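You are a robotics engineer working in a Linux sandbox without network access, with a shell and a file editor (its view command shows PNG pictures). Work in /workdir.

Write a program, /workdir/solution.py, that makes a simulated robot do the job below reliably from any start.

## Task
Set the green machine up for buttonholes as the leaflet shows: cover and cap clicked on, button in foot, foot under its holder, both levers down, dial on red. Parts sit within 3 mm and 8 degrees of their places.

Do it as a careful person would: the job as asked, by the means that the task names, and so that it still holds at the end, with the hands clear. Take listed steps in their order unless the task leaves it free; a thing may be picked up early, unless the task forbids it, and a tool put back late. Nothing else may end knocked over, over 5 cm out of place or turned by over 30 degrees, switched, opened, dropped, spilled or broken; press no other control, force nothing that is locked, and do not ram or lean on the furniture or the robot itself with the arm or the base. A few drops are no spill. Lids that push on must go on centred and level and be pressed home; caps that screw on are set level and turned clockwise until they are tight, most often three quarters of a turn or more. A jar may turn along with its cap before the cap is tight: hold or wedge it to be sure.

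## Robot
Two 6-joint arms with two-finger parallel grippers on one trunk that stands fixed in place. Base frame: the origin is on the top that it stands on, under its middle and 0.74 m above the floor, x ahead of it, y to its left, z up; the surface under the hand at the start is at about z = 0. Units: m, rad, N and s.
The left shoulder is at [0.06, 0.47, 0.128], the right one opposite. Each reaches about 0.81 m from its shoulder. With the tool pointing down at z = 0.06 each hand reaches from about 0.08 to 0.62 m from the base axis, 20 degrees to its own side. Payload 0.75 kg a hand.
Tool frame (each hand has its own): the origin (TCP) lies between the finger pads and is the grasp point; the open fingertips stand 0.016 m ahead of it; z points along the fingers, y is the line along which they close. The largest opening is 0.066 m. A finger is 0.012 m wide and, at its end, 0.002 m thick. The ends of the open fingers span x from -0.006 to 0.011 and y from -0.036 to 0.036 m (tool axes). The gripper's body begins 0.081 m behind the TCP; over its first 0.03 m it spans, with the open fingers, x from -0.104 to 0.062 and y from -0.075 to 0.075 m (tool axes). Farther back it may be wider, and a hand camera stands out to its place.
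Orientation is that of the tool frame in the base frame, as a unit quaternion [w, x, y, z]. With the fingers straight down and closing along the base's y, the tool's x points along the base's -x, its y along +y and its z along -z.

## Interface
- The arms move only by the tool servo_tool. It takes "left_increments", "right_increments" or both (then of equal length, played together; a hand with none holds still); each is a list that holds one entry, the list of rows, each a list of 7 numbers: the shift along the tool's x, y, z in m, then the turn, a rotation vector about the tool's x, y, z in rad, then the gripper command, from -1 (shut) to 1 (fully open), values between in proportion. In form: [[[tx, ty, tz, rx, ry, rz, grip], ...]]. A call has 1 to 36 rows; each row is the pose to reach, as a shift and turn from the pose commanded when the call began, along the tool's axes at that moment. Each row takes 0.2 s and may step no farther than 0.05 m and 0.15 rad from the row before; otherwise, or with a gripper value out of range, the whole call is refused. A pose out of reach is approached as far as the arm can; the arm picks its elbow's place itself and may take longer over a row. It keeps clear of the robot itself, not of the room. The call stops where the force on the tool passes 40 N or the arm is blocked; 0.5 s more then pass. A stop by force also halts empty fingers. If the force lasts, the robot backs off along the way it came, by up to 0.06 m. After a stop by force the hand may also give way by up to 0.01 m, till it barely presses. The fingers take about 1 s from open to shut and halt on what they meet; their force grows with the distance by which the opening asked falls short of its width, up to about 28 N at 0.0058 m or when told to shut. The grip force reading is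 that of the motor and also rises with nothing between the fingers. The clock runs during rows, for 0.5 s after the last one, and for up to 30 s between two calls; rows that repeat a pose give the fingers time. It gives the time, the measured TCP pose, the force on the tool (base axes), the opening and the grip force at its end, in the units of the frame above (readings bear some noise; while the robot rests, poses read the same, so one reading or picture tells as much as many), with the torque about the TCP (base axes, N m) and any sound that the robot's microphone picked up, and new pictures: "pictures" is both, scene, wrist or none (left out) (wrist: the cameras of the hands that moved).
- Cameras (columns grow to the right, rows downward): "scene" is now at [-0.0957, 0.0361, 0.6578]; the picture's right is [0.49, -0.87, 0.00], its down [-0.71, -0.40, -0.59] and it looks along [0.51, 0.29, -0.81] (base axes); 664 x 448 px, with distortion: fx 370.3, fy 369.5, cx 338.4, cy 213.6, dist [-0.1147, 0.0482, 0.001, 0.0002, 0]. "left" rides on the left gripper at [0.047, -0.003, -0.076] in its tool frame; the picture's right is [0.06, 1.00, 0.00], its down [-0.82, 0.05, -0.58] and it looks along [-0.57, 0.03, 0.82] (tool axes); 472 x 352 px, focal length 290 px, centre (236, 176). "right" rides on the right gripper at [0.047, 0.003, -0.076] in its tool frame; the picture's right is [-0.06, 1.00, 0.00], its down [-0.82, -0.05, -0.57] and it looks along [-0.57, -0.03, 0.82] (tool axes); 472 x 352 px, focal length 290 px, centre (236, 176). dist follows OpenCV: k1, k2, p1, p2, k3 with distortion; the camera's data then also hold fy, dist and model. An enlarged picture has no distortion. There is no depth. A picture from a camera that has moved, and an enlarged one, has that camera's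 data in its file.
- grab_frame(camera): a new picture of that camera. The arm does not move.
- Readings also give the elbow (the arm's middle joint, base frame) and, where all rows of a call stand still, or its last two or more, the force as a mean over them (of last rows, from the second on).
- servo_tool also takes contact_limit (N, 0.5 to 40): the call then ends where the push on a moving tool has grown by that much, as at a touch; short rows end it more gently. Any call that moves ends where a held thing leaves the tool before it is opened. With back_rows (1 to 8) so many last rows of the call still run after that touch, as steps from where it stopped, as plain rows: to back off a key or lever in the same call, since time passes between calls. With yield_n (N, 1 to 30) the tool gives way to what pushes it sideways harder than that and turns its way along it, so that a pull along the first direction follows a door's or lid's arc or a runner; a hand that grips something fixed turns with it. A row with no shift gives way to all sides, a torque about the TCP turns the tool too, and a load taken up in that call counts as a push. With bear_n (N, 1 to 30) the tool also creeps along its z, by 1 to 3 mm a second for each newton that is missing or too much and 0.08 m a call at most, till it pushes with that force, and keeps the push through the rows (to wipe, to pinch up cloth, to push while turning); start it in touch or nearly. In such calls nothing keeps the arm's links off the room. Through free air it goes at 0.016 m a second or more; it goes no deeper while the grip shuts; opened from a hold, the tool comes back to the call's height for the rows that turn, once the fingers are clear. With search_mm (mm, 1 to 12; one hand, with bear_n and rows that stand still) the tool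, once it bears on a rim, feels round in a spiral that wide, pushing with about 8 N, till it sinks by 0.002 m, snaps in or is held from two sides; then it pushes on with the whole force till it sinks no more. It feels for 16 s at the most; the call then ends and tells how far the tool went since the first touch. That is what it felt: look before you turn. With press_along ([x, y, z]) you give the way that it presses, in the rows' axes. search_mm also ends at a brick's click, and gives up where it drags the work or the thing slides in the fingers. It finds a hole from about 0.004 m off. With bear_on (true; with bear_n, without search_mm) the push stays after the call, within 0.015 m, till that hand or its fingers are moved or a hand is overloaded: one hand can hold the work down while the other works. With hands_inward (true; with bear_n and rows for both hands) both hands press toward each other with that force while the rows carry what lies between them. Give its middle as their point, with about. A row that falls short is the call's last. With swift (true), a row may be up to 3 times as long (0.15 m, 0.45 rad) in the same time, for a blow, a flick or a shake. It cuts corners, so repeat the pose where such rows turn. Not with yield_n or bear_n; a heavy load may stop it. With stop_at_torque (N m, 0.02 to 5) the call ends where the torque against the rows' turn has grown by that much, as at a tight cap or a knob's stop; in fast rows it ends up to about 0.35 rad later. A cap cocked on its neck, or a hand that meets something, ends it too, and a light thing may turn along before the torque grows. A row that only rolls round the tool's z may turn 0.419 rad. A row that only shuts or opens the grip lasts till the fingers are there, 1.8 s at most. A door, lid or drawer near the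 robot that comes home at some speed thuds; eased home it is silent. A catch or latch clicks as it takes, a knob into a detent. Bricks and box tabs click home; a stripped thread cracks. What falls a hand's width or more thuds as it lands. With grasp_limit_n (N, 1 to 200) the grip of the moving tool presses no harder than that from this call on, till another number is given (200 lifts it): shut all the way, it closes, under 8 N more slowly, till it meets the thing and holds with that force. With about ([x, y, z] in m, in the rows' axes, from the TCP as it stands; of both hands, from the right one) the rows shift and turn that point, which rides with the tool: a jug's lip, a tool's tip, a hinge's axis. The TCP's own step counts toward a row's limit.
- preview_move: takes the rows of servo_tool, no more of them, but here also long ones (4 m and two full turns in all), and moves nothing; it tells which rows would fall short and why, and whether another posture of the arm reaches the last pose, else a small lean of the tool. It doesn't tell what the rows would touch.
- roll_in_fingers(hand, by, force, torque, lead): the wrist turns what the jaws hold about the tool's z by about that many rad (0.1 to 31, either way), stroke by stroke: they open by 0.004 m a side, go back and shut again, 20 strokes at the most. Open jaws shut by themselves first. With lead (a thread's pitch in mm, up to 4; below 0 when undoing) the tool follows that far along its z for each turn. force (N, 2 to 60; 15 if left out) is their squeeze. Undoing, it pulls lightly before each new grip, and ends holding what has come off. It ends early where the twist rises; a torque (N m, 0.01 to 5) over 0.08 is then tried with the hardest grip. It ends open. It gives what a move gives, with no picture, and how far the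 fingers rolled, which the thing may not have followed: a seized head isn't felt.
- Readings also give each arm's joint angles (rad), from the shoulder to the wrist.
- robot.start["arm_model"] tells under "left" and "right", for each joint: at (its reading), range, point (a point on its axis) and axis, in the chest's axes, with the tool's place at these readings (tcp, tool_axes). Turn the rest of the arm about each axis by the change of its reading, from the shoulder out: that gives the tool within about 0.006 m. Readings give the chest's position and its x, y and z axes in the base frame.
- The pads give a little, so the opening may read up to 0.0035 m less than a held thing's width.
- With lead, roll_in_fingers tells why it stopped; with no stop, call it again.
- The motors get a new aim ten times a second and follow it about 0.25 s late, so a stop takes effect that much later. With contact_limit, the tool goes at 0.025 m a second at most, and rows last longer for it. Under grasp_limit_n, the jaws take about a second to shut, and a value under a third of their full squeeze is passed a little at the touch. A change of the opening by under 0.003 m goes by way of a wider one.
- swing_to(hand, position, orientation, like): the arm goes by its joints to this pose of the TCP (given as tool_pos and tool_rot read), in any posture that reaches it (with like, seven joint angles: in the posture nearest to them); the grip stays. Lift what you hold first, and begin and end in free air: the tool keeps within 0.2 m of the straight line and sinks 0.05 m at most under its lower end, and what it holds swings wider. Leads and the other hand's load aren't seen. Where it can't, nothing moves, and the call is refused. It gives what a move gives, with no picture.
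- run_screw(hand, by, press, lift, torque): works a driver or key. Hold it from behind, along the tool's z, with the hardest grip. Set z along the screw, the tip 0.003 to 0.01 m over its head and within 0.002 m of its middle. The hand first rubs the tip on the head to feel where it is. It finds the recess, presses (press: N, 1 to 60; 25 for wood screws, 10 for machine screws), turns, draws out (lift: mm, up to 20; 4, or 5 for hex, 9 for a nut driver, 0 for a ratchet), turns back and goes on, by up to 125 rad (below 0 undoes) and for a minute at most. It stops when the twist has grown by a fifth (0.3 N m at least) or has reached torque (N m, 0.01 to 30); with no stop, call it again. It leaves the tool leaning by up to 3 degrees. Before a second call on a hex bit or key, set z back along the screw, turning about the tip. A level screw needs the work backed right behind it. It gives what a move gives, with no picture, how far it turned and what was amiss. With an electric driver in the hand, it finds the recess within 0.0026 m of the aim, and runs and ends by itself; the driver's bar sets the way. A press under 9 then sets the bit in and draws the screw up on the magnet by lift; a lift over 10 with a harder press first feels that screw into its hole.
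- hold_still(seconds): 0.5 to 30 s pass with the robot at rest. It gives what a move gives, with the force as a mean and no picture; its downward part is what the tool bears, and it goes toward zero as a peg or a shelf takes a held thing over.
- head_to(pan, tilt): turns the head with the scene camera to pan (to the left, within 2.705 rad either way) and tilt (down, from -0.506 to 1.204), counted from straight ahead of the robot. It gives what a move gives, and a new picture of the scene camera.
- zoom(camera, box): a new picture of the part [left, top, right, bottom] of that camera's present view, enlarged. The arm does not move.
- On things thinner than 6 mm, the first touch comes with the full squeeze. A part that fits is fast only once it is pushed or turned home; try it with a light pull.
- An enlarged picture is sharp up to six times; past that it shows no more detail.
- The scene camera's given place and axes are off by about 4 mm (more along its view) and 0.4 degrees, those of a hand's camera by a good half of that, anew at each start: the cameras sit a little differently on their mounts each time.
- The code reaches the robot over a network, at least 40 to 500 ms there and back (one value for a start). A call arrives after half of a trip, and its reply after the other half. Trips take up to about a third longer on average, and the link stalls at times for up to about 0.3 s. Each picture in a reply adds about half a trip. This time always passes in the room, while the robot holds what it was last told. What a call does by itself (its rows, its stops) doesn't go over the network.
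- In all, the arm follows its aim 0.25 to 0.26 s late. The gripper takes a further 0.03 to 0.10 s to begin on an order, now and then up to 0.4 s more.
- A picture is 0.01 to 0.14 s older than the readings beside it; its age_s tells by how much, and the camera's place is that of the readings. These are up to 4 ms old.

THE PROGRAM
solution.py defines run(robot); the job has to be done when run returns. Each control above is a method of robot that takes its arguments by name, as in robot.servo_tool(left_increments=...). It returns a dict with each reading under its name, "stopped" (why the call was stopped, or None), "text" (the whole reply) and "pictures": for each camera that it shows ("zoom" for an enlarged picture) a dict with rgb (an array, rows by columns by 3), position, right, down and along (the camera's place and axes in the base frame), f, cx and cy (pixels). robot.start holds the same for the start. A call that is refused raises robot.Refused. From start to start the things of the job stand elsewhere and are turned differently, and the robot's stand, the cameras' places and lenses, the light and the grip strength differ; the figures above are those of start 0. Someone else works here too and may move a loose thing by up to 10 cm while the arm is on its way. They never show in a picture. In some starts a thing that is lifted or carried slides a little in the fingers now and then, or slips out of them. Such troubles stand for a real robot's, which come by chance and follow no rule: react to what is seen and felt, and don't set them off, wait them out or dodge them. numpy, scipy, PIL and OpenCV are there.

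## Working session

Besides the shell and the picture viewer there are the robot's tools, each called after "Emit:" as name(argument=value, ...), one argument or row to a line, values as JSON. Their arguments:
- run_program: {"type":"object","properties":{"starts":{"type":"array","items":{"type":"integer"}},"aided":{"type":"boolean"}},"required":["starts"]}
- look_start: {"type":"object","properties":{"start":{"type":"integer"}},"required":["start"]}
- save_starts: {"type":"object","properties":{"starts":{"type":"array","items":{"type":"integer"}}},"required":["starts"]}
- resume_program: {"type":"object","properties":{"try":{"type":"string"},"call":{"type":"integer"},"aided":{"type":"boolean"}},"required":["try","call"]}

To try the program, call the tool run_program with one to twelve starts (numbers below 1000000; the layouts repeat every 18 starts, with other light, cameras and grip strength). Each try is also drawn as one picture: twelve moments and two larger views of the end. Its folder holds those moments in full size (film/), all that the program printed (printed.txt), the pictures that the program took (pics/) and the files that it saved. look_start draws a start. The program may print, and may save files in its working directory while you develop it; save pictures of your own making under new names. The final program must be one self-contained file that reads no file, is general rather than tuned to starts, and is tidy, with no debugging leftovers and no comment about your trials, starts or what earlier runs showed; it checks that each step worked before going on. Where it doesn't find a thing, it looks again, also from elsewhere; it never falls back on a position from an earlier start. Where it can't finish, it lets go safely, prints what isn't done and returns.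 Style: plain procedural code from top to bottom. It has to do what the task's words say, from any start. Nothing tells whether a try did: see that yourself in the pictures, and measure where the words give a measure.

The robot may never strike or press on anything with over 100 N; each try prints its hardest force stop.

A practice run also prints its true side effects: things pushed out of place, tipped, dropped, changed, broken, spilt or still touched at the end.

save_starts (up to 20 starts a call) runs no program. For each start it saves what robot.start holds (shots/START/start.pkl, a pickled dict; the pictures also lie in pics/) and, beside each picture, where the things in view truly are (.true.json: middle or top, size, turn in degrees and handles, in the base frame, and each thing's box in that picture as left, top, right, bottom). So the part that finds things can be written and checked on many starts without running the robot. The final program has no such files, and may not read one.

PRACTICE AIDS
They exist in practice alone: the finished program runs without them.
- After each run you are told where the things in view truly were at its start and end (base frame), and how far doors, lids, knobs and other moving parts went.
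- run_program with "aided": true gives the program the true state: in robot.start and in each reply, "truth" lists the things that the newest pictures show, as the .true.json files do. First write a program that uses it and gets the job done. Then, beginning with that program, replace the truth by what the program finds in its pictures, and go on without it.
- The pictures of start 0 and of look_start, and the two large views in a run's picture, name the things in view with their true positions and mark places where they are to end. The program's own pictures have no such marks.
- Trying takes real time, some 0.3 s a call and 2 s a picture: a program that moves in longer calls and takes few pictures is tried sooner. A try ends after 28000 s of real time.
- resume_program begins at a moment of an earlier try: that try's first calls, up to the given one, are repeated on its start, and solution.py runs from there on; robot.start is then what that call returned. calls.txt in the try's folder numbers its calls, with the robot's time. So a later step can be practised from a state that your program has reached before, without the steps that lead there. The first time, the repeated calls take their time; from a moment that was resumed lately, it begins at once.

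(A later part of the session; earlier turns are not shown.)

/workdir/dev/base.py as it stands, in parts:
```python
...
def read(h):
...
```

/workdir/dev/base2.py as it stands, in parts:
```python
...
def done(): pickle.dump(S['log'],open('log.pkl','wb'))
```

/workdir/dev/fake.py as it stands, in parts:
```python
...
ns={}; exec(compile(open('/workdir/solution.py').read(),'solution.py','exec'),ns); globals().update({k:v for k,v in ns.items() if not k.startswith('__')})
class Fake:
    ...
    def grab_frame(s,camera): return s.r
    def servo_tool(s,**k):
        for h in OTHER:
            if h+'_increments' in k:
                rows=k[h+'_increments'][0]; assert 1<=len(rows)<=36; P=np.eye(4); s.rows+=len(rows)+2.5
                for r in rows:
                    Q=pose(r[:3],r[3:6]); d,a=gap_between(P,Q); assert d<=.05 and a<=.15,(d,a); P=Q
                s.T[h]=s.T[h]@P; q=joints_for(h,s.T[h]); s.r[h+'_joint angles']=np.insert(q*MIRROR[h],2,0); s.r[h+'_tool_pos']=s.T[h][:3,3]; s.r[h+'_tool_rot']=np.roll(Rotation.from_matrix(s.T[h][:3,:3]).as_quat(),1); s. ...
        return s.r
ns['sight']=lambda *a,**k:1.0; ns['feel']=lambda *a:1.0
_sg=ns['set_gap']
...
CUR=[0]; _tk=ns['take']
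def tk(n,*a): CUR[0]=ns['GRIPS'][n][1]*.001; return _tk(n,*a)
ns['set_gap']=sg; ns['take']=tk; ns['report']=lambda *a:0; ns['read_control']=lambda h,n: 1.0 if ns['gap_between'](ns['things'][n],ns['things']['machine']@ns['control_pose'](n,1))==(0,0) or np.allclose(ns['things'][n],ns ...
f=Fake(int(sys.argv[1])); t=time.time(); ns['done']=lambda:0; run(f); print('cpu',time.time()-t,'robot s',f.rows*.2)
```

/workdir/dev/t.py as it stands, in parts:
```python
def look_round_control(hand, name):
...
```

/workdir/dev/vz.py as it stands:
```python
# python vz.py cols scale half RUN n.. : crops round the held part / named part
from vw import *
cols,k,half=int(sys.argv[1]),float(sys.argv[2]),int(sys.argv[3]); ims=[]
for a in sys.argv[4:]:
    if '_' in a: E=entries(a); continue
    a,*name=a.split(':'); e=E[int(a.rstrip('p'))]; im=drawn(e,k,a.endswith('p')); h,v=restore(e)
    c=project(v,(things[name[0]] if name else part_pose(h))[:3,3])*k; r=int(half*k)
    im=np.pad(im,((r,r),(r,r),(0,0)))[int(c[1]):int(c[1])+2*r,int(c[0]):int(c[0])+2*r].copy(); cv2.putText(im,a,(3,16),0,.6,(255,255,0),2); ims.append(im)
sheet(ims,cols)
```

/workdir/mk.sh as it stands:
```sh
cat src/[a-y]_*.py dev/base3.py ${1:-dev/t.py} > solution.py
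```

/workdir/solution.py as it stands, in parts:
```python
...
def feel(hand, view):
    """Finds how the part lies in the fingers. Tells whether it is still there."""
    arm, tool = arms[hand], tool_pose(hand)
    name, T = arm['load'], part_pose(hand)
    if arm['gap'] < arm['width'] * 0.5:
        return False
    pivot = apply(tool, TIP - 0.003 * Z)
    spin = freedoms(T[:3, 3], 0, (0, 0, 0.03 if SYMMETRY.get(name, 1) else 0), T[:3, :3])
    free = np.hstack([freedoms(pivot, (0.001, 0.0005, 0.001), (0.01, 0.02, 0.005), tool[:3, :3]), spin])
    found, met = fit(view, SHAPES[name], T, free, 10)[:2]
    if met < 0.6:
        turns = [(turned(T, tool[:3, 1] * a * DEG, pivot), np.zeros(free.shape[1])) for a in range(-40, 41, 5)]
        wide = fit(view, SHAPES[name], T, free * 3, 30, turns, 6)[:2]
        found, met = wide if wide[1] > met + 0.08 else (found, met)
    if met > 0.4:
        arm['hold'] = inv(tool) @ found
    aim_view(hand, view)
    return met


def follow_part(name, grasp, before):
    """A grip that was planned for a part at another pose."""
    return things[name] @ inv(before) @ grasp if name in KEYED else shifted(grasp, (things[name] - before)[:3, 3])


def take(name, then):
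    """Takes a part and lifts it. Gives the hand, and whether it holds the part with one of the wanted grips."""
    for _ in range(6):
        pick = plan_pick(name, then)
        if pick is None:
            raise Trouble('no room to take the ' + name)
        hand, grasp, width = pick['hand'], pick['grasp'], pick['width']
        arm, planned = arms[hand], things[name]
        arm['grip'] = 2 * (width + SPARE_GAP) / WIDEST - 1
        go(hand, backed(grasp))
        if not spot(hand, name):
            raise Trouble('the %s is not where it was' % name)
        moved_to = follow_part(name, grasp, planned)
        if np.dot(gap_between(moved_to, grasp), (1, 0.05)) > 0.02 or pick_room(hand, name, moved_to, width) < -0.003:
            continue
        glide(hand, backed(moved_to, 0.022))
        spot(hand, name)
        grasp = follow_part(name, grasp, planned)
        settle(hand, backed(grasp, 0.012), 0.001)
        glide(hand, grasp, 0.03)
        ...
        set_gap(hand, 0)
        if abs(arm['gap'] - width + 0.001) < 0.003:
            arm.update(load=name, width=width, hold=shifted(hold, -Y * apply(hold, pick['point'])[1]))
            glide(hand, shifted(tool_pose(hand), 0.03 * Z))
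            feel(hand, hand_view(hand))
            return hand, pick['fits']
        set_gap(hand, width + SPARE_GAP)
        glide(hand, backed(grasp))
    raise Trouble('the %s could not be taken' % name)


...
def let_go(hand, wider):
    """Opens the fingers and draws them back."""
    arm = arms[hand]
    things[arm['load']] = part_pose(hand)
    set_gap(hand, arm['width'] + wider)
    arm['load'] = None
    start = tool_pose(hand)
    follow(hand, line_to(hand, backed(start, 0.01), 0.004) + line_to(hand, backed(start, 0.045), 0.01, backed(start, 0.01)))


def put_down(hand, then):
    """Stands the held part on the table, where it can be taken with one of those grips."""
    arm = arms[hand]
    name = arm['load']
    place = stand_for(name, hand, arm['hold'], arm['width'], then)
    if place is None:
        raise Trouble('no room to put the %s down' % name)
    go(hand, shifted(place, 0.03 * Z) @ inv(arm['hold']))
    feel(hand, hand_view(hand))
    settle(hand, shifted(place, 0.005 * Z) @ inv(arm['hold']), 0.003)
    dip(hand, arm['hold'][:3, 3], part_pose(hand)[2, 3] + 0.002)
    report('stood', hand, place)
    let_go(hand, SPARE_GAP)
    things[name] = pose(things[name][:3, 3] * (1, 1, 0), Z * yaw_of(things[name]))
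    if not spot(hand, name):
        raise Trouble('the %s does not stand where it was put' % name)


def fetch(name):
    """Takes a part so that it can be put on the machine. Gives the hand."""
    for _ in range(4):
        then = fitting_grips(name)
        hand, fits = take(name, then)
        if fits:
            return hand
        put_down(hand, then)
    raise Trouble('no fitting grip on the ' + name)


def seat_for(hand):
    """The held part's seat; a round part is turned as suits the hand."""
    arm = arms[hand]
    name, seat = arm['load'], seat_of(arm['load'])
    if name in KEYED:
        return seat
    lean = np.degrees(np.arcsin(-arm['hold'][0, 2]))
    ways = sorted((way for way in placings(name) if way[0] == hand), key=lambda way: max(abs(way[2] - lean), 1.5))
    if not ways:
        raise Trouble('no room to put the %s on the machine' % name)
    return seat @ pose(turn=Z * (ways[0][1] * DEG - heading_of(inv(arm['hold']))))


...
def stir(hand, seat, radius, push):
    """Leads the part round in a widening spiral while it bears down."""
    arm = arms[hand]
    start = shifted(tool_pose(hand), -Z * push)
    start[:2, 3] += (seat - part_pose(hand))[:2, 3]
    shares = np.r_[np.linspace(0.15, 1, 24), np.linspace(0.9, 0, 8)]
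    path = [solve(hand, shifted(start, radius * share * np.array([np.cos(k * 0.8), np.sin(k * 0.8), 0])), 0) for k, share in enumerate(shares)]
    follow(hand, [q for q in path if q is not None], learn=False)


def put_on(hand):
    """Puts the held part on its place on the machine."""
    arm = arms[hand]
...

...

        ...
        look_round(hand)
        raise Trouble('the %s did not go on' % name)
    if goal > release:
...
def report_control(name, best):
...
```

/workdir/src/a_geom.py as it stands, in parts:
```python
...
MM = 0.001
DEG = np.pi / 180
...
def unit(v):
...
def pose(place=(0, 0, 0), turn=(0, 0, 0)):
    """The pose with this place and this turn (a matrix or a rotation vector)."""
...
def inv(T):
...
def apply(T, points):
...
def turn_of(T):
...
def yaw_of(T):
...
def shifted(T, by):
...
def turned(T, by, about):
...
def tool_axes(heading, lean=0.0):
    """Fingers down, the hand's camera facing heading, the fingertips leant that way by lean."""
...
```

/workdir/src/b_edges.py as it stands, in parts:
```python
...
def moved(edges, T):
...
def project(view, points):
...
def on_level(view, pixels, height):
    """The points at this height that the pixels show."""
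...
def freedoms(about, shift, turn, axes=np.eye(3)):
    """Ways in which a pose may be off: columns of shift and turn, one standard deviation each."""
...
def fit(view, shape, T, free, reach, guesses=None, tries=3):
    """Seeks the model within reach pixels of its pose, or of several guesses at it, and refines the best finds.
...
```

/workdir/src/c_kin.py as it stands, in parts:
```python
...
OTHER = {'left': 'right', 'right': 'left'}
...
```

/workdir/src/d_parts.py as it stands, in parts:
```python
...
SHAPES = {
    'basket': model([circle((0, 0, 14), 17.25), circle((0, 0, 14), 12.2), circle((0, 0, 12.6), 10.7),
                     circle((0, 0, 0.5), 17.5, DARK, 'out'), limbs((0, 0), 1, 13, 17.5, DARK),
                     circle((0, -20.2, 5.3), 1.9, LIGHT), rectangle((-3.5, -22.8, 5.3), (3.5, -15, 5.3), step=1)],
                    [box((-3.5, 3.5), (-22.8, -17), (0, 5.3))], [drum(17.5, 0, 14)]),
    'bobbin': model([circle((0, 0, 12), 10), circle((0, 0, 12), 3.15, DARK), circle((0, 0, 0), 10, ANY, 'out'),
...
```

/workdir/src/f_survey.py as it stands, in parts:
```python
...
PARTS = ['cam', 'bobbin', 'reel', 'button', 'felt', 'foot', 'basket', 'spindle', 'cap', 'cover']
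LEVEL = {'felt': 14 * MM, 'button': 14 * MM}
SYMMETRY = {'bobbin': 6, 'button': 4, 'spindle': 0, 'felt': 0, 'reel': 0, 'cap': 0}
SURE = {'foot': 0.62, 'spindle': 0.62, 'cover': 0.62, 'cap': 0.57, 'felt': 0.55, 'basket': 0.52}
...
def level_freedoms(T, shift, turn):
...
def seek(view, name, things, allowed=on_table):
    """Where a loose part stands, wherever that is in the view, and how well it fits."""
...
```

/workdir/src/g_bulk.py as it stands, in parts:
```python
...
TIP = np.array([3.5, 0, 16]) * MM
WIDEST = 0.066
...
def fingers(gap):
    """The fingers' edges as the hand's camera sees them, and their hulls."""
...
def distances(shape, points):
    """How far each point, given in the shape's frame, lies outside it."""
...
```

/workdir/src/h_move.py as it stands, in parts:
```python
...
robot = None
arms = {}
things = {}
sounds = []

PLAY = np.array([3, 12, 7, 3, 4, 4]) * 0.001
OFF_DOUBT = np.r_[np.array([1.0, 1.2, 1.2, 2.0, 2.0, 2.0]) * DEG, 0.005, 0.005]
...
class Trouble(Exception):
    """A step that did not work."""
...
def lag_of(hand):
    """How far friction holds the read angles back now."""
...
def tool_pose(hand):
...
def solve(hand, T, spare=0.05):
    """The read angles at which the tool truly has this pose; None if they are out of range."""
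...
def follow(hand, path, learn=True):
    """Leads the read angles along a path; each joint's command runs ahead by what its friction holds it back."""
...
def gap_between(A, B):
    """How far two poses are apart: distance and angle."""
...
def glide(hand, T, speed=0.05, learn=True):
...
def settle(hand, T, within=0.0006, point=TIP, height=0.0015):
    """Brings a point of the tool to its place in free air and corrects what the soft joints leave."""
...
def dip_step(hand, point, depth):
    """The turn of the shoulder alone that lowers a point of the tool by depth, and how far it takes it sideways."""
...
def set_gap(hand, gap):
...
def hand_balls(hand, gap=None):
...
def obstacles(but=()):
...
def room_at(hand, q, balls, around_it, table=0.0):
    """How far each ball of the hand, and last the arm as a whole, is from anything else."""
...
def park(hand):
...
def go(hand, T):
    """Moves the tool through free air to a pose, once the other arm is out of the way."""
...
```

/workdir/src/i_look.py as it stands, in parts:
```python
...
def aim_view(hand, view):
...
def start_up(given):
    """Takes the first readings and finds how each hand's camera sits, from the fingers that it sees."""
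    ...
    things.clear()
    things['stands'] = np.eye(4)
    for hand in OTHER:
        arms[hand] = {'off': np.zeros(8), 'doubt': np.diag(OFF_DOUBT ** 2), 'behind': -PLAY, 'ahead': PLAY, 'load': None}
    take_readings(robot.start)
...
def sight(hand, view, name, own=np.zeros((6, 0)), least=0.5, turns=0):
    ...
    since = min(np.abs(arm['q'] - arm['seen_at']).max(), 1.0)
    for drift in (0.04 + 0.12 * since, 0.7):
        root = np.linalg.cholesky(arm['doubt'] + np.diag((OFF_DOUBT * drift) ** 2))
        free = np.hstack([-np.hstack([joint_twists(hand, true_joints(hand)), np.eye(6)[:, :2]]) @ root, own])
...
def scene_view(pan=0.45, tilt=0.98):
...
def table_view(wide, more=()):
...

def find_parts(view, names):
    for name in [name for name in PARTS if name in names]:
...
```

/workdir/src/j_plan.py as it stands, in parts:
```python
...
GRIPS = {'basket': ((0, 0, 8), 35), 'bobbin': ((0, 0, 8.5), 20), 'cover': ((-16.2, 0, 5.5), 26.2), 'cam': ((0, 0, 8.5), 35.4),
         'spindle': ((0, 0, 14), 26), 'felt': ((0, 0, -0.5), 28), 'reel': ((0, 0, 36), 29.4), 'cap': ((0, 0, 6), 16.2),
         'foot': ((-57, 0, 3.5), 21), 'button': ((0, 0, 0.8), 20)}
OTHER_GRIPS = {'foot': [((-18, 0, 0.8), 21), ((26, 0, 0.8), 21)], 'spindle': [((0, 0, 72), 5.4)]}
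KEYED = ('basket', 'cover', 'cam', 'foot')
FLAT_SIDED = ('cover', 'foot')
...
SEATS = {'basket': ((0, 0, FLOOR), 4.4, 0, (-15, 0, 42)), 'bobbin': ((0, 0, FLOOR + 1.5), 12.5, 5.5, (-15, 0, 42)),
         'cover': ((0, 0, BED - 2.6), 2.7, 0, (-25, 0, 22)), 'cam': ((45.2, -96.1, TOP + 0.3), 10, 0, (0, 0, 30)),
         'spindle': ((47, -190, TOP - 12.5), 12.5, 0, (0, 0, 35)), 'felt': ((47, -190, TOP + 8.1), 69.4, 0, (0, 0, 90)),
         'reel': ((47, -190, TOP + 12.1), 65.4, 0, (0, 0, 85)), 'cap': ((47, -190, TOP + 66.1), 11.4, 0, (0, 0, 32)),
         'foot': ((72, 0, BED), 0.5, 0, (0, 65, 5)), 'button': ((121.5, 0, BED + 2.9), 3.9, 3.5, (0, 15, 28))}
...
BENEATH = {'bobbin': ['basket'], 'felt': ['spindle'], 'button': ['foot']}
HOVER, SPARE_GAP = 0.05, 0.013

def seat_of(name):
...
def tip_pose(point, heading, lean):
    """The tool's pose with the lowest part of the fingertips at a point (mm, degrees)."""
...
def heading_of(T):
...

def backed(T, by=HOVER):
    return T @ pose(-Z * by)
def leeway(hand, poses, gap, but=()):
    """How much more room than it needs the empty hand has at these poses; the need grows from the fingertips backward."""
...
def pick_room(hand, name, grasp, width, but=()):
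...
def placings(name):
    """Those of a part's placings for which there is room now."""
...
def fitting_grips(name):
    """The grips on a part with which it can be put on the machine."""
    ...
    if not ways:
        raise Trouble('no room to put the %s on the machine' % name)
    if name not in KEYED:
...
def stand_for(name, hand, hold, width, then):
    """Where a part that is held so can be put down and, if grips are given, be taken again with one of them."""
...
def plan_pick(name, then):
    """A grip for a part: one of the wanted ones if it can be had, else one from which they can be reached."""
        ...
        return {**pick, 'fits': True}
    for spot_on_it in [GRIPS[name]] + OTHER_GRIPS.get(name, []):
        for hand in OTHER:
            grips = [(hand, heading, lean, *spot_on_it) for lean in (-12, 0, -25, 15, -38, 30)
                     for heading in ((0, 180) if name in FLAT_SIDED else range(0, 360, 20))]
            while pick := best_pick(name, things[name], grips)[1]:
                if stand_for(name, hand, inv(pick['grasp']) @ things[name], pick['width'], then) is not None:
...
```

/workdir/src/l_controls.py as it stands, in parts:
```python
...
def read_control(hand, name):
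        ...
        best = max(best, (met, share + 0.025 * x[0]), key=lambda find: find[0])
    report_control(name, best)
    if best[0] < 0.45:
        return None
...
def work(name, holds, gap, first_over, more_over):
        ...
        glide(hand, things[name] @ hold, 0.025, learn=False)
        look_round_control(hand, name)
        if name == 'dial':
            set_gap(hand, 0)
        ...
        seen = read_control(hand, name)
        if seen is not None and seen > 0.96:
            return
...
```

```bash
cd /workdir; python - <<'E'
p='/workdir/src/j_plan.py'; s=open(p).read()
s=s.replace('''OTHER_GRIPS = {'foot': [((-18, 0, 0.8), 21), ((26, 0, 0.8), 21)], 'spindle': [((0, 0, 72), 5.4)]}
''','''SIDES, ENDS, ALL_ROUND = (0, 180), (90, 270), range(0, 360, 20)
OTHER_GRIPS = {'foot': [(SIDES, (-18, 0, 0.8), 21), (SIDES, (26, 0, 0.8), 21), (ENDS, (-57.2, 0, 3.5), 16.3), (ENDS, (62.7, 0, 3.7), 5.5)],
               'cover': [(ENDS, (-16.2, 0, 5), 5.7)], 'spindle': [(ALL_ROUND, (0, 0, 72), 5.4)]}
''')
s=s.replace('''    for spot_on_it in [GRIPS[name]] + OTHER_GRIPS.get(name, []):
        for hand in OTHER:
            grips = [(hand, heading, lean, *spot_on_it) for lean in (-12, 0, -25, 15, -38, 30)
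                     for heading in ((0, 180) if name in FLAT_SIDED else range(0, 360, 20))]
''','''    for headings, point, width in [(SIDES if name in FLAT_SIDED else ALL_ROUND, *GRIPS[name])] + OTHER_GRIPS.get(name, []):
        for hand in OTHER:
            grips = [(hand, heading, lean, point, width) for lean in (-12, 0, -25, 15, -38, 30) for heading in headings]
''')
s=s.replace('''def backed(''','''def lean_of(T):
    return np.arctan2(-T[2, 0], -T[2, 2])


def backed(''')
open(p,'w').write(s)

p='/workdir/src/i_look.py'; s=open(p).read()
s=s.replace("    for drift in (0.04 + 0.12 * since, 0.7):\n","    for drift in [0.04 + 0.12 * since] + [0.7] * (name == 'machine'):\n")
s=s.replace("    things['stands'] = np.eye(4)\n","    things['stands'] = np.eye(4)\n    done.clear()\n")
old=s[s.index('def find_parts('):]
new='''def loose_parts():
    return [name for name in PARTS if name not in done and name not in [arm['load'] for arm in arms.values()]]


def stands_on(upper, lower):
    return upper != lower and distances(SHAPES[lower], apply(inv(things[lower]), things[upper][None, :3, 3] + 0.001 * Z))[0] < 0.004


def find_parts(view, names, allowed=on_table):
    """Seeks these parts all over a view."""
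    for name in names:
        T, met = seek(view, name, {other: T for other, T in things.items() if other not in ('stands', 'others')}, allowed)
        if met > SURE.get(name, 0.47):
            things[name] = T
    for name in names:
        if name in things and name not in LEVEL and 'cover' in things and stands_on(name, 'cover'):
            things[name] = pose(on_level(view, project(view, things[name][:3, 3]), 2.5 * MM), things[name][:3, :3])
    if 'felt' in names and 'felt' in things and 'button' in things:
        x, y, _ = (things['felt'] - things['button'])[:3, 3]
        if abs(np.hypot(x, y) - 0.0623) < 0.012:
            things['rest'] = pose(things['felt'][:3, 3] * (1, 1, 0), Z * np.arctan2(-x, y))


def look_at_machine(hand, place, heading, lean):
    """Takes the tool to a pose by the machine (mm, degrees) if it can. Gives the view and whether the machine showed in it."""
    T = things['machine'] @ pose(np.array(place) * MM, tool_axes(heading * DEG, lean * DEG))
    q = solve(hand, T)
    if q is None or room_at(hand, q, hand_balls(hand), obstacles()).min() < 0.01:
        return None, False
    go(hand, T)
    view = hand_view(hand)
    return view, sight(hand, view, 'machine') >= 0.5


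def get_bearings(hand):
    """Finds out how the arm's true angles lie off the read ones, by looking at the machine."""
    lookouts = {'left': [((-75, 45, 150), 140, -25), ((-45, 70, 200), -55, 20), ((-75, -10, 140), 180, -40)],
                'right': [((-85, -190, 200), -140, -35), ((-70, -170, 270), 50, 20), ((20, -170, 310), -135, -25)]}
    if not any([look_at_machine(hand, *lookout)[1] for lookout in lookouts[hand]]):
        raise Trouble('the %s hand did not see the machine' % hand)


def search():
    """Seeks the parts whose places are not known with the hand's camera, behind the machine and all over the table."""
    for lookout in (((116, 88, 300), -45, 15), ((150, 40, 330), -70, 25), ((0, 130, 250), -20, 0), ((0, 300, 250), 0, 0),
                    ((-90, 60, 250), -60, 0), ((-130, 230, 250), -90, 0), ((-70, 400, 250), 30, 0)):
        if missing := [name for name in loose_parts() if name not in things]:
            view = look_at_machine('left', *lookout)[0]
            if view:
                find_parts(view, missing)


def survey():
    """Looks anew where all loose parts are."""
    for hand in OTHER:
        park(hand)
    view = table_view(scene_view())
    for name in loose_parts():
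        things.pop(name, None)
    find_parts(view, loose_parts())
    search()
'''
s=s.replace(old,new); open(p,'w').write(s)
p='/workdir/src/h_move.py'; s=open(p).read()
s=s.replace("sounds = []\n","sounds = []\ndone = []\n"); open(p,'w').write(s)
p='/workdir/src/l_controls.py'; s=open(p).read()
s=s.replace("        look_round_control(hand, name)\n","").replace("    report_control(name, best)\n","").replace("seen > 0.96","seen > (0.9 if name == 'trip' else 0.96)"); open(p,'w').write(s)
E
cat > src/k_hands.py <<'E'


# ---------------------------------------------------------------- taking a part

def part_pose(hand):
    return tool_pose(hand) @ arms[hand]['hold']


def spot(hand, name):
    """Looks at a loose part from near by and puts its pose right, also if it has been moved a little way."""
    view, before = hand_view(hand), things[name]
    for _ in range(2):
        own = level_freedoms(things[name], 0.003, 0.06 if SYMMETRY.get(name, 1) else 0)
        if sight(hand, view, name, own, 0.5, 72 if name in ('basket', 'cam', 'bobbin', 'button') else 0) >= 0.5:
            return
        if things[name] is before:
            find_parts(view, [name], lambda places: np.linalg.norm(places - before[:3, 3], axis=1) < 0.12)
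    raise Trouble('the %s is not where it was' % name)


def feel(hand, view):
    """Finds how the part lies in the fingers."""
    arm, tool = arms[hand], tool_pose(hand)
    name, T = arm['load'], part_pose(hand)
    pivot = apply(tool, TIP - 0.003 * Z)
    spin = freedoms(T[:3, 3], 0, (0, 0, 0.03 if SYMMETRY.get(name, 1) else 0), T[:3, :3])
    free = np.hstack([freedoms(pivot, (0.001, 0.0005, 0.001), (0.01, 0.02, 0.005), tool[:3, :3]), spin])
    found, met = fit(view, SHAPES[name], T, free, 10)[:2]
    if met < 0.6:
        turns = [(turned(T, tool[:3, 1] * a * DEG, pivot), np.zeros(free.shape[1])) for a in range(-40, 41, 5)]
        slid, better = fit(view, SHAPES[name], T, free * 3, 30, turns, 6)[:2]
        pixels = [project(view, apply(place, SHAPES[name]['edges'][:, :3])) for place in (found, slid)]
        if better > met + 0.08 and np.linalg.norm(pixels[0] - pixels[1], axis=1).mean() > 2.5:
            found, met = slid, better
    if met > 0.4:
        arm['hold'] = inv(tool) @ found
    aim_view(hand, view)
    return met


def follow_part(name, grasp, before):
    """A grip that was planned for a part at another pose."""
    return things[name] @ inv(before) @ grasp if name in KEYED else shifted(grasp, (things[name] - before)[:3, 3])


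def take(name, then):
    """Takes a part and lifts it. Gives the hand, and whether it holds the part with one of the wanted grips."""
    for _ in range(6):
        pick = plan_pick(name, then) or make_room(name, then)
        hand, grasp, width = pick['hand'], pick['grasp'], pick['width']
        arm, planned = arms[hand], things[name]
        arm['grip'] = 2 * (width + SPARE_GAP) / WIDEST - 1
        go(hand, backed(grasp))
        spot(hand, name)
        moved_to = follow_part(name, grasp, planned)
        if np.dot(gap_between(moved_to, grasp), (1, 0.05)) > 0.02 or pick_room(hand, name, moved_to, width) < -0.003:
            continue
        glide(hand, backed(moved_to, 0.022))
        spot(hand, name)
        grasp = follow_part(name, grasp, planned)
        if np.dot(gap_between(moved_to, grasp), (1, 0.05)) > 0.008:
            continue
        settle(hand, backed(grasp, 0.012), 0.001)
        glide(hand, grasp, 0.03)
        settle(hand, grasp, 0.001)
        hold = inv(tool_pose(hand)) @ things[name]
        set_gap(hand, 0)
        if abs(arm['gap'] - width + 0.001) < 0.003:
            arm.update(load=name, width=width, hold=shifted(hold, -Y * apply(hold, pick['point'])[1]))
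            glide(hand, shifted(tool_pose(hand), 0.03 * Z))
            feel(hand, hand_view(hand))
            return hand, pick['fits']
        set_gap(hand, width + SPARE_GAP)
        glide(hand, backed(grasp))
    raise Trouble('the %s could not be taken' % name)


def make_room(name, then):
    """Moves aside a neighbour that is in the way of every grip on a part. Gives the grip that this frees."""
    near = [other for other in loose_parts() if other in things and 0 < gap_between(things[other], things[name])[0] < 0.13]
    for other in sorted(near, key=lambda other: gap_between(things[other], things[name])[0]):
        place = things.pop(other)
        helps = plan_pick(name, then)
        things[other] = place
        if helps and plan_pick(other, []):
            put_down(take(other, [])[0], [])
            if pick := plan_pick(name, then):
                return pick
    raise Trouble('no room to take the ' + name)


# ---------------------------------------------------------------- putting it down

def let_go(hand, wider):
    """Opens the fingers and draws them back."""
    arm = arms[hand]
    things[arm['load']] = part_pose(hand)
    set_gap(hand, arm['width'] + wider)
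    arm['load'] = None
    glide(hand, backed(tool_pose(hand), 0.01), 0.02)
    glide(hand, backed(tool_pose(hand), 0.035))


def put_down(hand, then):
    """Stands the held part on the table, where it can be taken with one of those grips."""
    arm = arms[hand]
    name = arm['load']
    place = stand_for(name, hand, arm['hold'], arm['width'], then)
    if place is None:
        raise Trouble('no room to put the %s down' % name)
    go(hand, shifted(place, 0.03 * Z) @ inv(arm['hold']))
    feel(hand, hand_view(hand))
    settle(hand, shifted(place, 0.005 * Z) @ inv(arm['hold']), 0.003)
    dip(hand, arm['hold'][:3, 3], part_pose(hand)[2, 3] + 0.002)
    let_go(hand, SPARE_GAP)
    things[name] = pose(things[name][:3, 3] * (1, 1, 0), Z * yaw_of(things[name]))
    spot(hand, name)


def fetch(name):
    """Takes a part so that it can be put on the machine. Gives the hand."""
    for other in loose_parts():
        if name == 'cover' and other in things and stands_on(other, name):
            put_down(take(other, [])[0], [])
    for _ in range(4):
        then = fitting_grips(name)
        hand, fits = take(name, then)
        if fits:
            return hand
        put_down(hand, then)
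    raise Trouble('no fitting grip on the ' + name)


# ---------------------------------------------------------------- putting it on the machine

def seat_for(hand):
    """The held part's seat; a round part is turned as suits the hand."""
    arm = arms[hand]
    name, seat = arm['load'], seat_of(arm['load'])
    if name in KEYED:
        return seat
    lean = lean_of(inv(arm['hold'])) / DEG
    ways = sorted((way for way in placings(name) if way[0] == hand), key=lambda way: max(abs(way[2] - lean), 1.5))
    if not ways:
        raise Trouble('no room to put the %s on the machine' % name)
    return seat @ pose(turn=Z * (ways[0][1] * DEG - heading_of(inv(arm['hold']))))


def look_round(hand):
    view = hand_view(hand)
    feel(hand, view)
    sight(hand, view, 'machine')


def stir(hand, seat, radius, push):
    """Leads the part round in a widening spiral while it bears down."""
    start = shifted(tool_pose(hand), -Z * push)
    start[:2, 3] += (seat - part_pose(hand))[:2, 3]
    shares = np.r_[np.linspace(0.15, 1, 24), np.linspace(0.9, 0, 8)]
    path = [solve(hand, shifted(start, radius * share * np.array([np.cos(k * 0.8), np.sin(k * 0.8), 0])), 0) for k, share in enumerate(shares)]
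    follow(hand, [q for q in path if q is not None], learn=False)


def put_on(hand):
    """Puts the held part on its place on the machine."""
    arm = arms[hand]
    name, seat = arm['load'], seat_for(hand)
    entry, release, away = (np.array(value) * MM for value in SEATS[name][1:])
    away, on_top = things['machine'][:3, :3] @ away, seat[2, 3] > 0.2

    def tool_at(by):
        return shifted(seat, by) @ inv(arm['hold'])

    def height():
        return (part_pose(hand) - seat)[2, 3]

    def entered():
        return name in ('foot', 'button') or height() < entry - min(0.003, entry / 2)

    go(hand, tool_at(away - unit(tool_at(0)[:3, 2] * (1, 1, 0)) * on_top * (0.055 if name == 'cam' else 0.04)))
    look_round(hand)
    if leeway(hand, [tool_at(Z * release), tool_at(Z * entry), tool_at(away)], arm['width'], [name] + BENEATH.get(name, [])) < -0.011:
        raise Trouble('the %s lies askew in the fingers' % name)
    if name == 'foot':
        settle(hand, tool_at(away * (1, 1, 0) + 0.004 * Z), 0.002)
    else:
        glide(hand, tool_at(Z * max(entry + 0.009, 0.022 if name == 'basket' else 0)))
    for _ in range(4):
        glide(hand, tool_at(Z * (entry + 0.003)), 0.025)
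        look_round(hand)
        point, goal = arm['hold'][:3, 3], max(release, entry - 0.005)
        settle(hand, tool_at(Z * (entry + 0.003) - dip_step(hand, point, height() - entry)[1]), 0.0005, point, 0.002)
        dip(hand, point, height() - goal + (0 if name == 'button' else 0.001 if on_top else 0.002))
        if not entered():
            stir(hand, seat, 0.003, 0.005)
        if entered():
            break
        glide(hand, tool_at(Z * (entry + 0.008)), 0.025)
    else:
        glide(hand, tool_at(away))
        raise Trouble('the %s did not go on' % name)
    if goal > release:
        for level in np.arange(release + 0.005, goal - 0.008, 0.02)[::-1]:
            glide(hand, tool_at(Z * level), 0.03, False)
        glide(hand, tool_at(Z * (release - 0.003)), 0.03, False)
    let_go(hand, SPARE_GAP if on_top else 0.005)
    things[name] = seat


def clicked(since):
    """Whether a catch was heard to take since then, and not to come loose again."""
    heard = [sound for sound in sounds[since:] if sound in ('snap', 'click', 'pop')]
    return bool(heard) and heard[-1] != 'pop'


def press_home(hand, name, since):
    """Presses on the middle of a part with the fingertips till its catch takes."""
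    top = apply(things[name], Z * CATCHES[name] * MM)
    T = tip_pose(top / MM, heading_of(tool_pose(hand)) / DEG, lean_of(tool_pose(hand)) / DEG)
    for _ in range(3):
        if clicked(since):
            return
        set_gap(hand, 0.006)
        glide(hand, shifted(T, 0.014 * Z))
        settle(hand, shifted(T, 0.007 * Z), 0.001)
        for depth in (0.006, 0.013, 0.02, 0.028):
            if not clicked(since):
                glide(hand, shifted(T, -Z * depth), 0.025, False)
        glide(hand, shifted(T, 0.008 * Z), 0.025, False)
        glide(hand, backed(T, 0.04))
    if not clicked(since):
        raise Trouble('the %s did not click' % name)


def check_seat(hand, name):
    """Looks whether a part sits where it should; if not, its pose is put right and that is a trouble."""
    view, seat = hand_view(hand), things[name]
    sight(hand, view, 'machine')
    found, met = fit(view, SHAPES[name], seat, freedoms(seat[:3, 3], (0.0015, 0.0015, 0.001), (0.02, 0.02, 0.04)), 16)[:2]
    return found, met


def add_landmark(name):
    """A part on top of the machine helps from now on to see where the machine is."""
    edges = moved(SHAPES[name]['edges'][:56 if name == 'cam' else None], inv(things['machine']) @ things[name])
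    SHAPES['machine'] = {**SHAPES['machine'], 'edges': np.vstack([SHAPES['machine']['edges'], edges])}


def install(name):
    if name not in things:
        raise Trouble('the %s was not found' % name)
    hand, since = fetch(name), len(sounds)
    put_on(hand)
    check_seat(hand, name)
    if name in CATCHES:
        press_home(hand, name, since)
    if name in ('cam', 'spindle', 'felt', 'reel'):
        add_landmark(name)
E
cat > src/m_run.py <<'E'


# ---------------------------------------------------------------- the job

STEPS = ['basket', 'bobbin', 'cover', 'cam', 'spindle', 'felt', 'reel', 'cap', 'foot', 'lifter', 'button', 'trip', 'dial']
CONTROLS = {'lifter': lower_lifter, 'trip': lower_trip, 'dial': turn_dial}


def empty_hands():
    for hand, arm in arms.items():
        if arm['load']:
            put_down(hand, [])


def do_step(name):
    """After a trouble the hands are emptied, the table is looked over and the step is begun again."""
    for attempt in range(5):
        try:
            if attempt:
                empty_hands()
                survey()
            return CONTROLS[name]() if name in CONTROLS else install(name)
        except Trouble as trouble:
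            print('%s: %s' % (name, trouble))
    raise Trouble('the step with the %s kept failing' % name)


def withdraw():
    """Leaves nothing in the fingers and both hands clear."""
    for hand, arm in arms.items():
        try:
            if arm['load']:
                put_down(hand, [])
        except (Trouble, robot.Refused) as trouble:
            print(trouble)
        try:
            if not arm['load']:
                park(hand)
        except (Trouble, robot.Refused) as trouble:
            print(trouble)


def run(given):
    start_up(given)
    try:
        find_parts(find_fixtures(), PARTS)
        for hand in ('right', 'left'):
            get_bearings(hand)
        search()
        for name in STEPS:
            do_step(name)
            done.append(name)
    except (Trouble, robot.Refused) as trouble:
        print('Stopped: %s. Not done: %s.' % (trouble, ', '.join(name for name in STEPS if name not in done)))
    withdraw()
E
python - <<'E'
p='/workdir/src/j_plan.py'; s=open(p).read()
s=s.replace("HOVER, SPARE_GAP","CATCHES = {'cover': 2.5, 'cap': 15}\nHOVER, SPARE_GAP",1); open(p,'w').write(s)
E
cat > dev/base3.py <<'E'


import pickle, time, traceback, builtins
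np.set_printoptions(suppress=True, precision=1, linewidth=200)
LOG = []
TRUTH = {}
NAMES={'basket':'black bobbin basket','bobbin':'plastic bobbin','cover':'smoked well cover','cam':'yellow buttonhole cam','spindle':'long spool spindle','felt':'red felt washer','reel':'silk reel','cap':'reel cap','foot':'grey sliding foot','button':'coat button','rest':'small parts rest'}
NPIC = [0]
DETAIL = open('detail.txt', 'w')
def dbg(*a): builtins.print(*a, file=DETAIL, flush=True)
def print(*a): builtins.print(*a); dbg('PRINT', *a)
_tr = take_readings
def take_readings(reply):
    LAST[0] = reply
    odd = [l for l in (reply.get('text') or '').split('\n') if l and not l.startswith(('t:', 'left_', 'right_', 'chest', 'head', 'left joints', 'right joints')) and 'truth' not in l and 'camera' not in l and 'picture' not in l]
    if odd: dbg('    !', reply.get('t'), ' | '.join(odd)[:330])
    truth = reply.get('truth') or []
    truth = truth if isinstance(truth, dict) else {t['name']: t for t in truth}
    for n, full in NAMES.items():
        if full in truth and full in TRUTH and n != CUR[0] and np.linalg.norm(np.subtract(truth[full]['centre'], TRUTH[full]['centre'])) > 0.003 and n not in done:
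            print(f"MOVED {n} during {CUR[0]} t={reply.get('t')} from {np.array(TRUTH[full]['centre'])*1000} {TRUTH[full]['yaw']} to {np.array(truth[full]['centre'])*1000} {truth[full]['yaw']} tilt {truth[full].get('tilt')}")
    TRUTH.update(truth)
    return _tr(reply)
LAST = [None]; CUR = [None]
_command = command
def command(hand, aims):
    e = dict(kind='cmd', hand=hand, q0=arms[hand]['q'], aims=np.array(aims)); LOG.append(e)
    try: return _command(hand, aims)
    finally: e.update(q=arms[hand]['q'], stopped=LAST[0].get('stopped'), gap=arms[hand]['gap'], text=LAST[0].get('text'))
_hand_view = hand_view
def hand_view(hand, picture=None):
    reply = take_readings(robot.grab_frame(camera=hand))
    picture = reply['pictures'][hand]
    ok, jpg = cv2.imencode('.png', picture['rgb'])
    LOG.append(dict(kind='pic', n=NPIC[0], hand=hand, png=jpg, pic={k: v for k, v in picture.items() if k != 'rgb'}, arm={k: v for k, v in arms[hand].items()}, things=dict(things), truth=dict(TRUTH), t=reply.get('t'), machine=SHAPES['machine']['edges'], done=list(done)))
    NPIC[0] += 1
    return _hand_view(hand, picture)
def after(hand):
    e = next(e for e in LOG[::-1] if e['kind'] == 'pic'); e['arm2'] = dict(arms[hand]); e['things2'] = dict(things)
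def tr(name):
    t = TRUTH.get(NAMES.get(name))
    if not t: return ''
    c = np.array(t['centre'][:2]) - OFFS[0]
    return f"truth {c*1000} z{t['foot_top_z'][0]*1000:.0f} yaw{(t['yaw']+270)%360-180:.0f} tilt{t['tilt']}"
OFFS = [np.zeros(2)]
_ff = find_fixtures
def find_fixtures():
    v = _ff(); m = things['machine'][:2, 3]
    OFFS[0] = np.array([0.3038, 0.0321]) + np.round((m - (0.3038, 0.0321)) / 0.05) * 0.05 - m
    dbg('machine', show(things['machine']), 'offs', OFFS[0] * 1000); return v
_fp = find_parts
def find_parts(view, names, *a):
    _fp(view, names, *a); dbg('  find', [(n, (things[n][:3, 3] * 1000).round().tolist() if n in things else None) for n in names])
_sight = sight
def sight(hand, view, name, *a, **k):
    T0 = tool_pose(hand); P0 = things[name]
    m = _sight(hand, view, name, *a, **k); after(hand)
    dbg(f'  #{NPIC[0]-1} sight {name} {m:.2f} tool {(apply(tool_pose(hand)-T0,TIP))*1000} {np.degrees(gap_between(T0,tool_pose(hand))[1]):.1f}', '' if name == 'machine' else f'at {things[name][:3,3]*1000} {np.degrees(yaw_of(things[name])):.0f} {tr(name)}')
    return m
_feel = feel
def feel(hand, view):
    h0 = arms[hand]['hold']; m = _feel(hand, view); after(hand); h = arms[hand]['hold']; P = part_pose(hand)
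    dbg(f"  #{NPIC[0]-1} feel {float(m):.2f} gap {arms[hand]['gap']*1000:.1f} d {(h-h0)[:3,3]*1000} {np.degrees(turn_of(h@inv(h0)))} at {P[:3,3]*1000} yaw{np.degrees(yaw_of(P)):.0f} tilt{np.degrees(np.arccos(min(1,P[2,2]))):.1f} {tr(arms[hand]['load'])}")
    return m
def report(what, hand):
    name = arms[hand]['load']
    if name:
        P = part_pose(hand); d = (P - seat_of(name))[:3, 3]
        dbg(f"  {what} {d*1000 if np.linalg.norm(d) < 0.1 else P[:3,3]*1000} tilt {np.degrees(np.arccos(min(1,P[2,2]))):.1f} lag {(lag_of(hand)*1000).round()}")
_dip = dip
def dip(hand, *a): report('over', hand); r = _dip(hand, *a); report('down', hand); return r
_stir = stir
def stir(hand, *a): _stir(hand, *a); report('stirred', hand)
_let_go = let_go
def let_go(hand, *a): report('release', hand); _let_go(hand, *a)
_take = take
def take(name, then):
    was = CUR[0]; CUR[0] = name; r = _take(name, then); dbg('  took', name, r, f'lean {lean_of(tool_pose(r[0]))/DEG:.0f}'); return r
_cs = check_seat
def check_seat(hand, name):
    seat = things[name]; r = _cs(hand, name)
    if r: dbg(f'  #{NPIC[0]-1} seat {name} met {r[1]:.2f} {show(inv(seat) @ r[0])} seat {seat[:3,3]*1000} {tr(name)}')
    return r
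_rc = read_control
def read_control(hand, name):
    r = _rc(hand, name); after(hand)
    full = {'lifter': 'cream lifter lever', 'trip': 'red trip lever', 'dial': 'green pattern dial'}[name]
    dbg(f"  #{NPIC[0]-1} control {name} {r if r is None else round(r, 3)} truth {TRUTH.get(full, {}).get('now')}"); return r
_ds = do_step
def do_step(name):
    CUR[0] = name; dbg('==', name, 't', LAST[0].get('t')); _ds(name)
def show(T): return f"{(T[:3,3]*1000).round(1)} {np.degrees(turn_of(T)).round(1)}"
_run = run
def run(given):
    try: _run(given)
    except Exception: print(traceback.format_exc())
    finally: pickle.dump(LOG, open('log.pkl', 'wb'))
E
: > dev/t.py; sh mk.sh; sed -i "s/; ns\['report'\]=lambda \*a:0//; s/ns\['done'\]=lambda:0; //" dev/fake.py; sed -i "s/^ns\['sight'\]=/ns['clicked']=lambda s:ns['arms']['left']['gap']<.01 or ns['arms']['right']['gap']<.01; ns['sight']=/" dev/fake.py; mkdir -p /tmp/f; cd /tmp/f; timeout 550 python /workdir/dev/fake.py 3; grep -E "==|took|PRINT" detail.txt | head -60
```

```text
basket: the basket slipped out of the fingers
basket: the basket slipped out of the fingers
basket: the basket slipped out of the fingers
basket: the basket slipped out of the fingers
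basket: the basket slipped out of the fingers
Stopped: the step with the basket kept failing. Not done: basket, bobbin, cover, cam, spindle, felt, reel, cap, foot, lifter, button, trip, dial.
cpu 121.43318963050842 robot s 116.60000000000001
== basket t 0.0
PRINT basket: the basket slipped out of the fingers
PRINT basket: the basket slipped out of the fingers
PRINT basket: the basket slipped out of the fingers
PRINT basket: the basket slipped out of the fingers
PRINT basket: the basket slipped out of the fingers
PRINT Stopped: the step with the basket kept failing. Not done: basket, bobbin, cover, cam, spindle, felt, reel, cap, foot, lifter, button, trip, dial.
PRINT cpu 121.43318963050842 robot s 116.60000000000001
```

```bash
cd /workdir; python - <<'E'
s=open('dev/fake.py').read()
s=s[:s.index("ns['clicked']")].replace("(rows[-1][6]+1)*.033","(rows[-1][6]+1)*.033 or W[0]")+'''W=[0]
ns['clicked']=lambda s:min(a['gap'] for a in ns['arms'].values())<.01; ns['sight']=lambda *a,**k:1.0; ns['feel']=lambda *a:1.0; ns['check_seat']=lambda *a:None
_pp=ns['plan_pick']
def pp(*a):
    p=_pp(*a)
    if p: W[0]=p['width']
    return p
ns['plan_pick']=pp
ns['read_control']=lambda h,n: 1.0 if np.allclose(ns['things'][n],ns['things']['machine']@ns['control_pose'](n,1)) else 0.0
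f=Fake(int(sys.argv[1])); t=time.time(); run(f); print('cpu',time.time()-t,'robot s',f.rows*.2)
'''
open('dev/fake.py','w').write(s)
E
cd /tmp/f; timeout 550 python /workdir/dev/fake.py 3; grep -E "==|took|PRINT" detail.txt | head -60
```

```text
cpu 91.44050931930542 robot s 661.9000000000001
== basket t 0.0
  took basket ('left', False) lean -12
  took basket ('left', True) lean -35
== bobbin t 0.0
  took bobbin ('left', True) lean -35
== cover t 0.0
  took spindle ('left', False) lean -12
  took cover ('left', True) lean -35
== cam t 0.0
  took cam ('left', True) lean -35
== spindle t 0.0
  took spindle ('left', False) lean -0
  took spindle ('right', True) lean -25
== felt t 0.0
  took felt ('left', False) lean -12
  took felt ('right', True) lean -25
== reel t 0.0
  took reel ('left', False) lean -12
  took reel ('right', True) lean -25
== cap t 0.0
  took cap ('right', True) lean -32
== foot t 0.0
  took foot ('left', False) lean -12
  took foot ('left', True) lean -42
== lifter t 0.0
== button t 0.0
  took button ('left', True) lean -35
== trip t 0.0
== dial t 0.0
PRINT cpu 91.44050931930542 robot s 661.9000000000001
```

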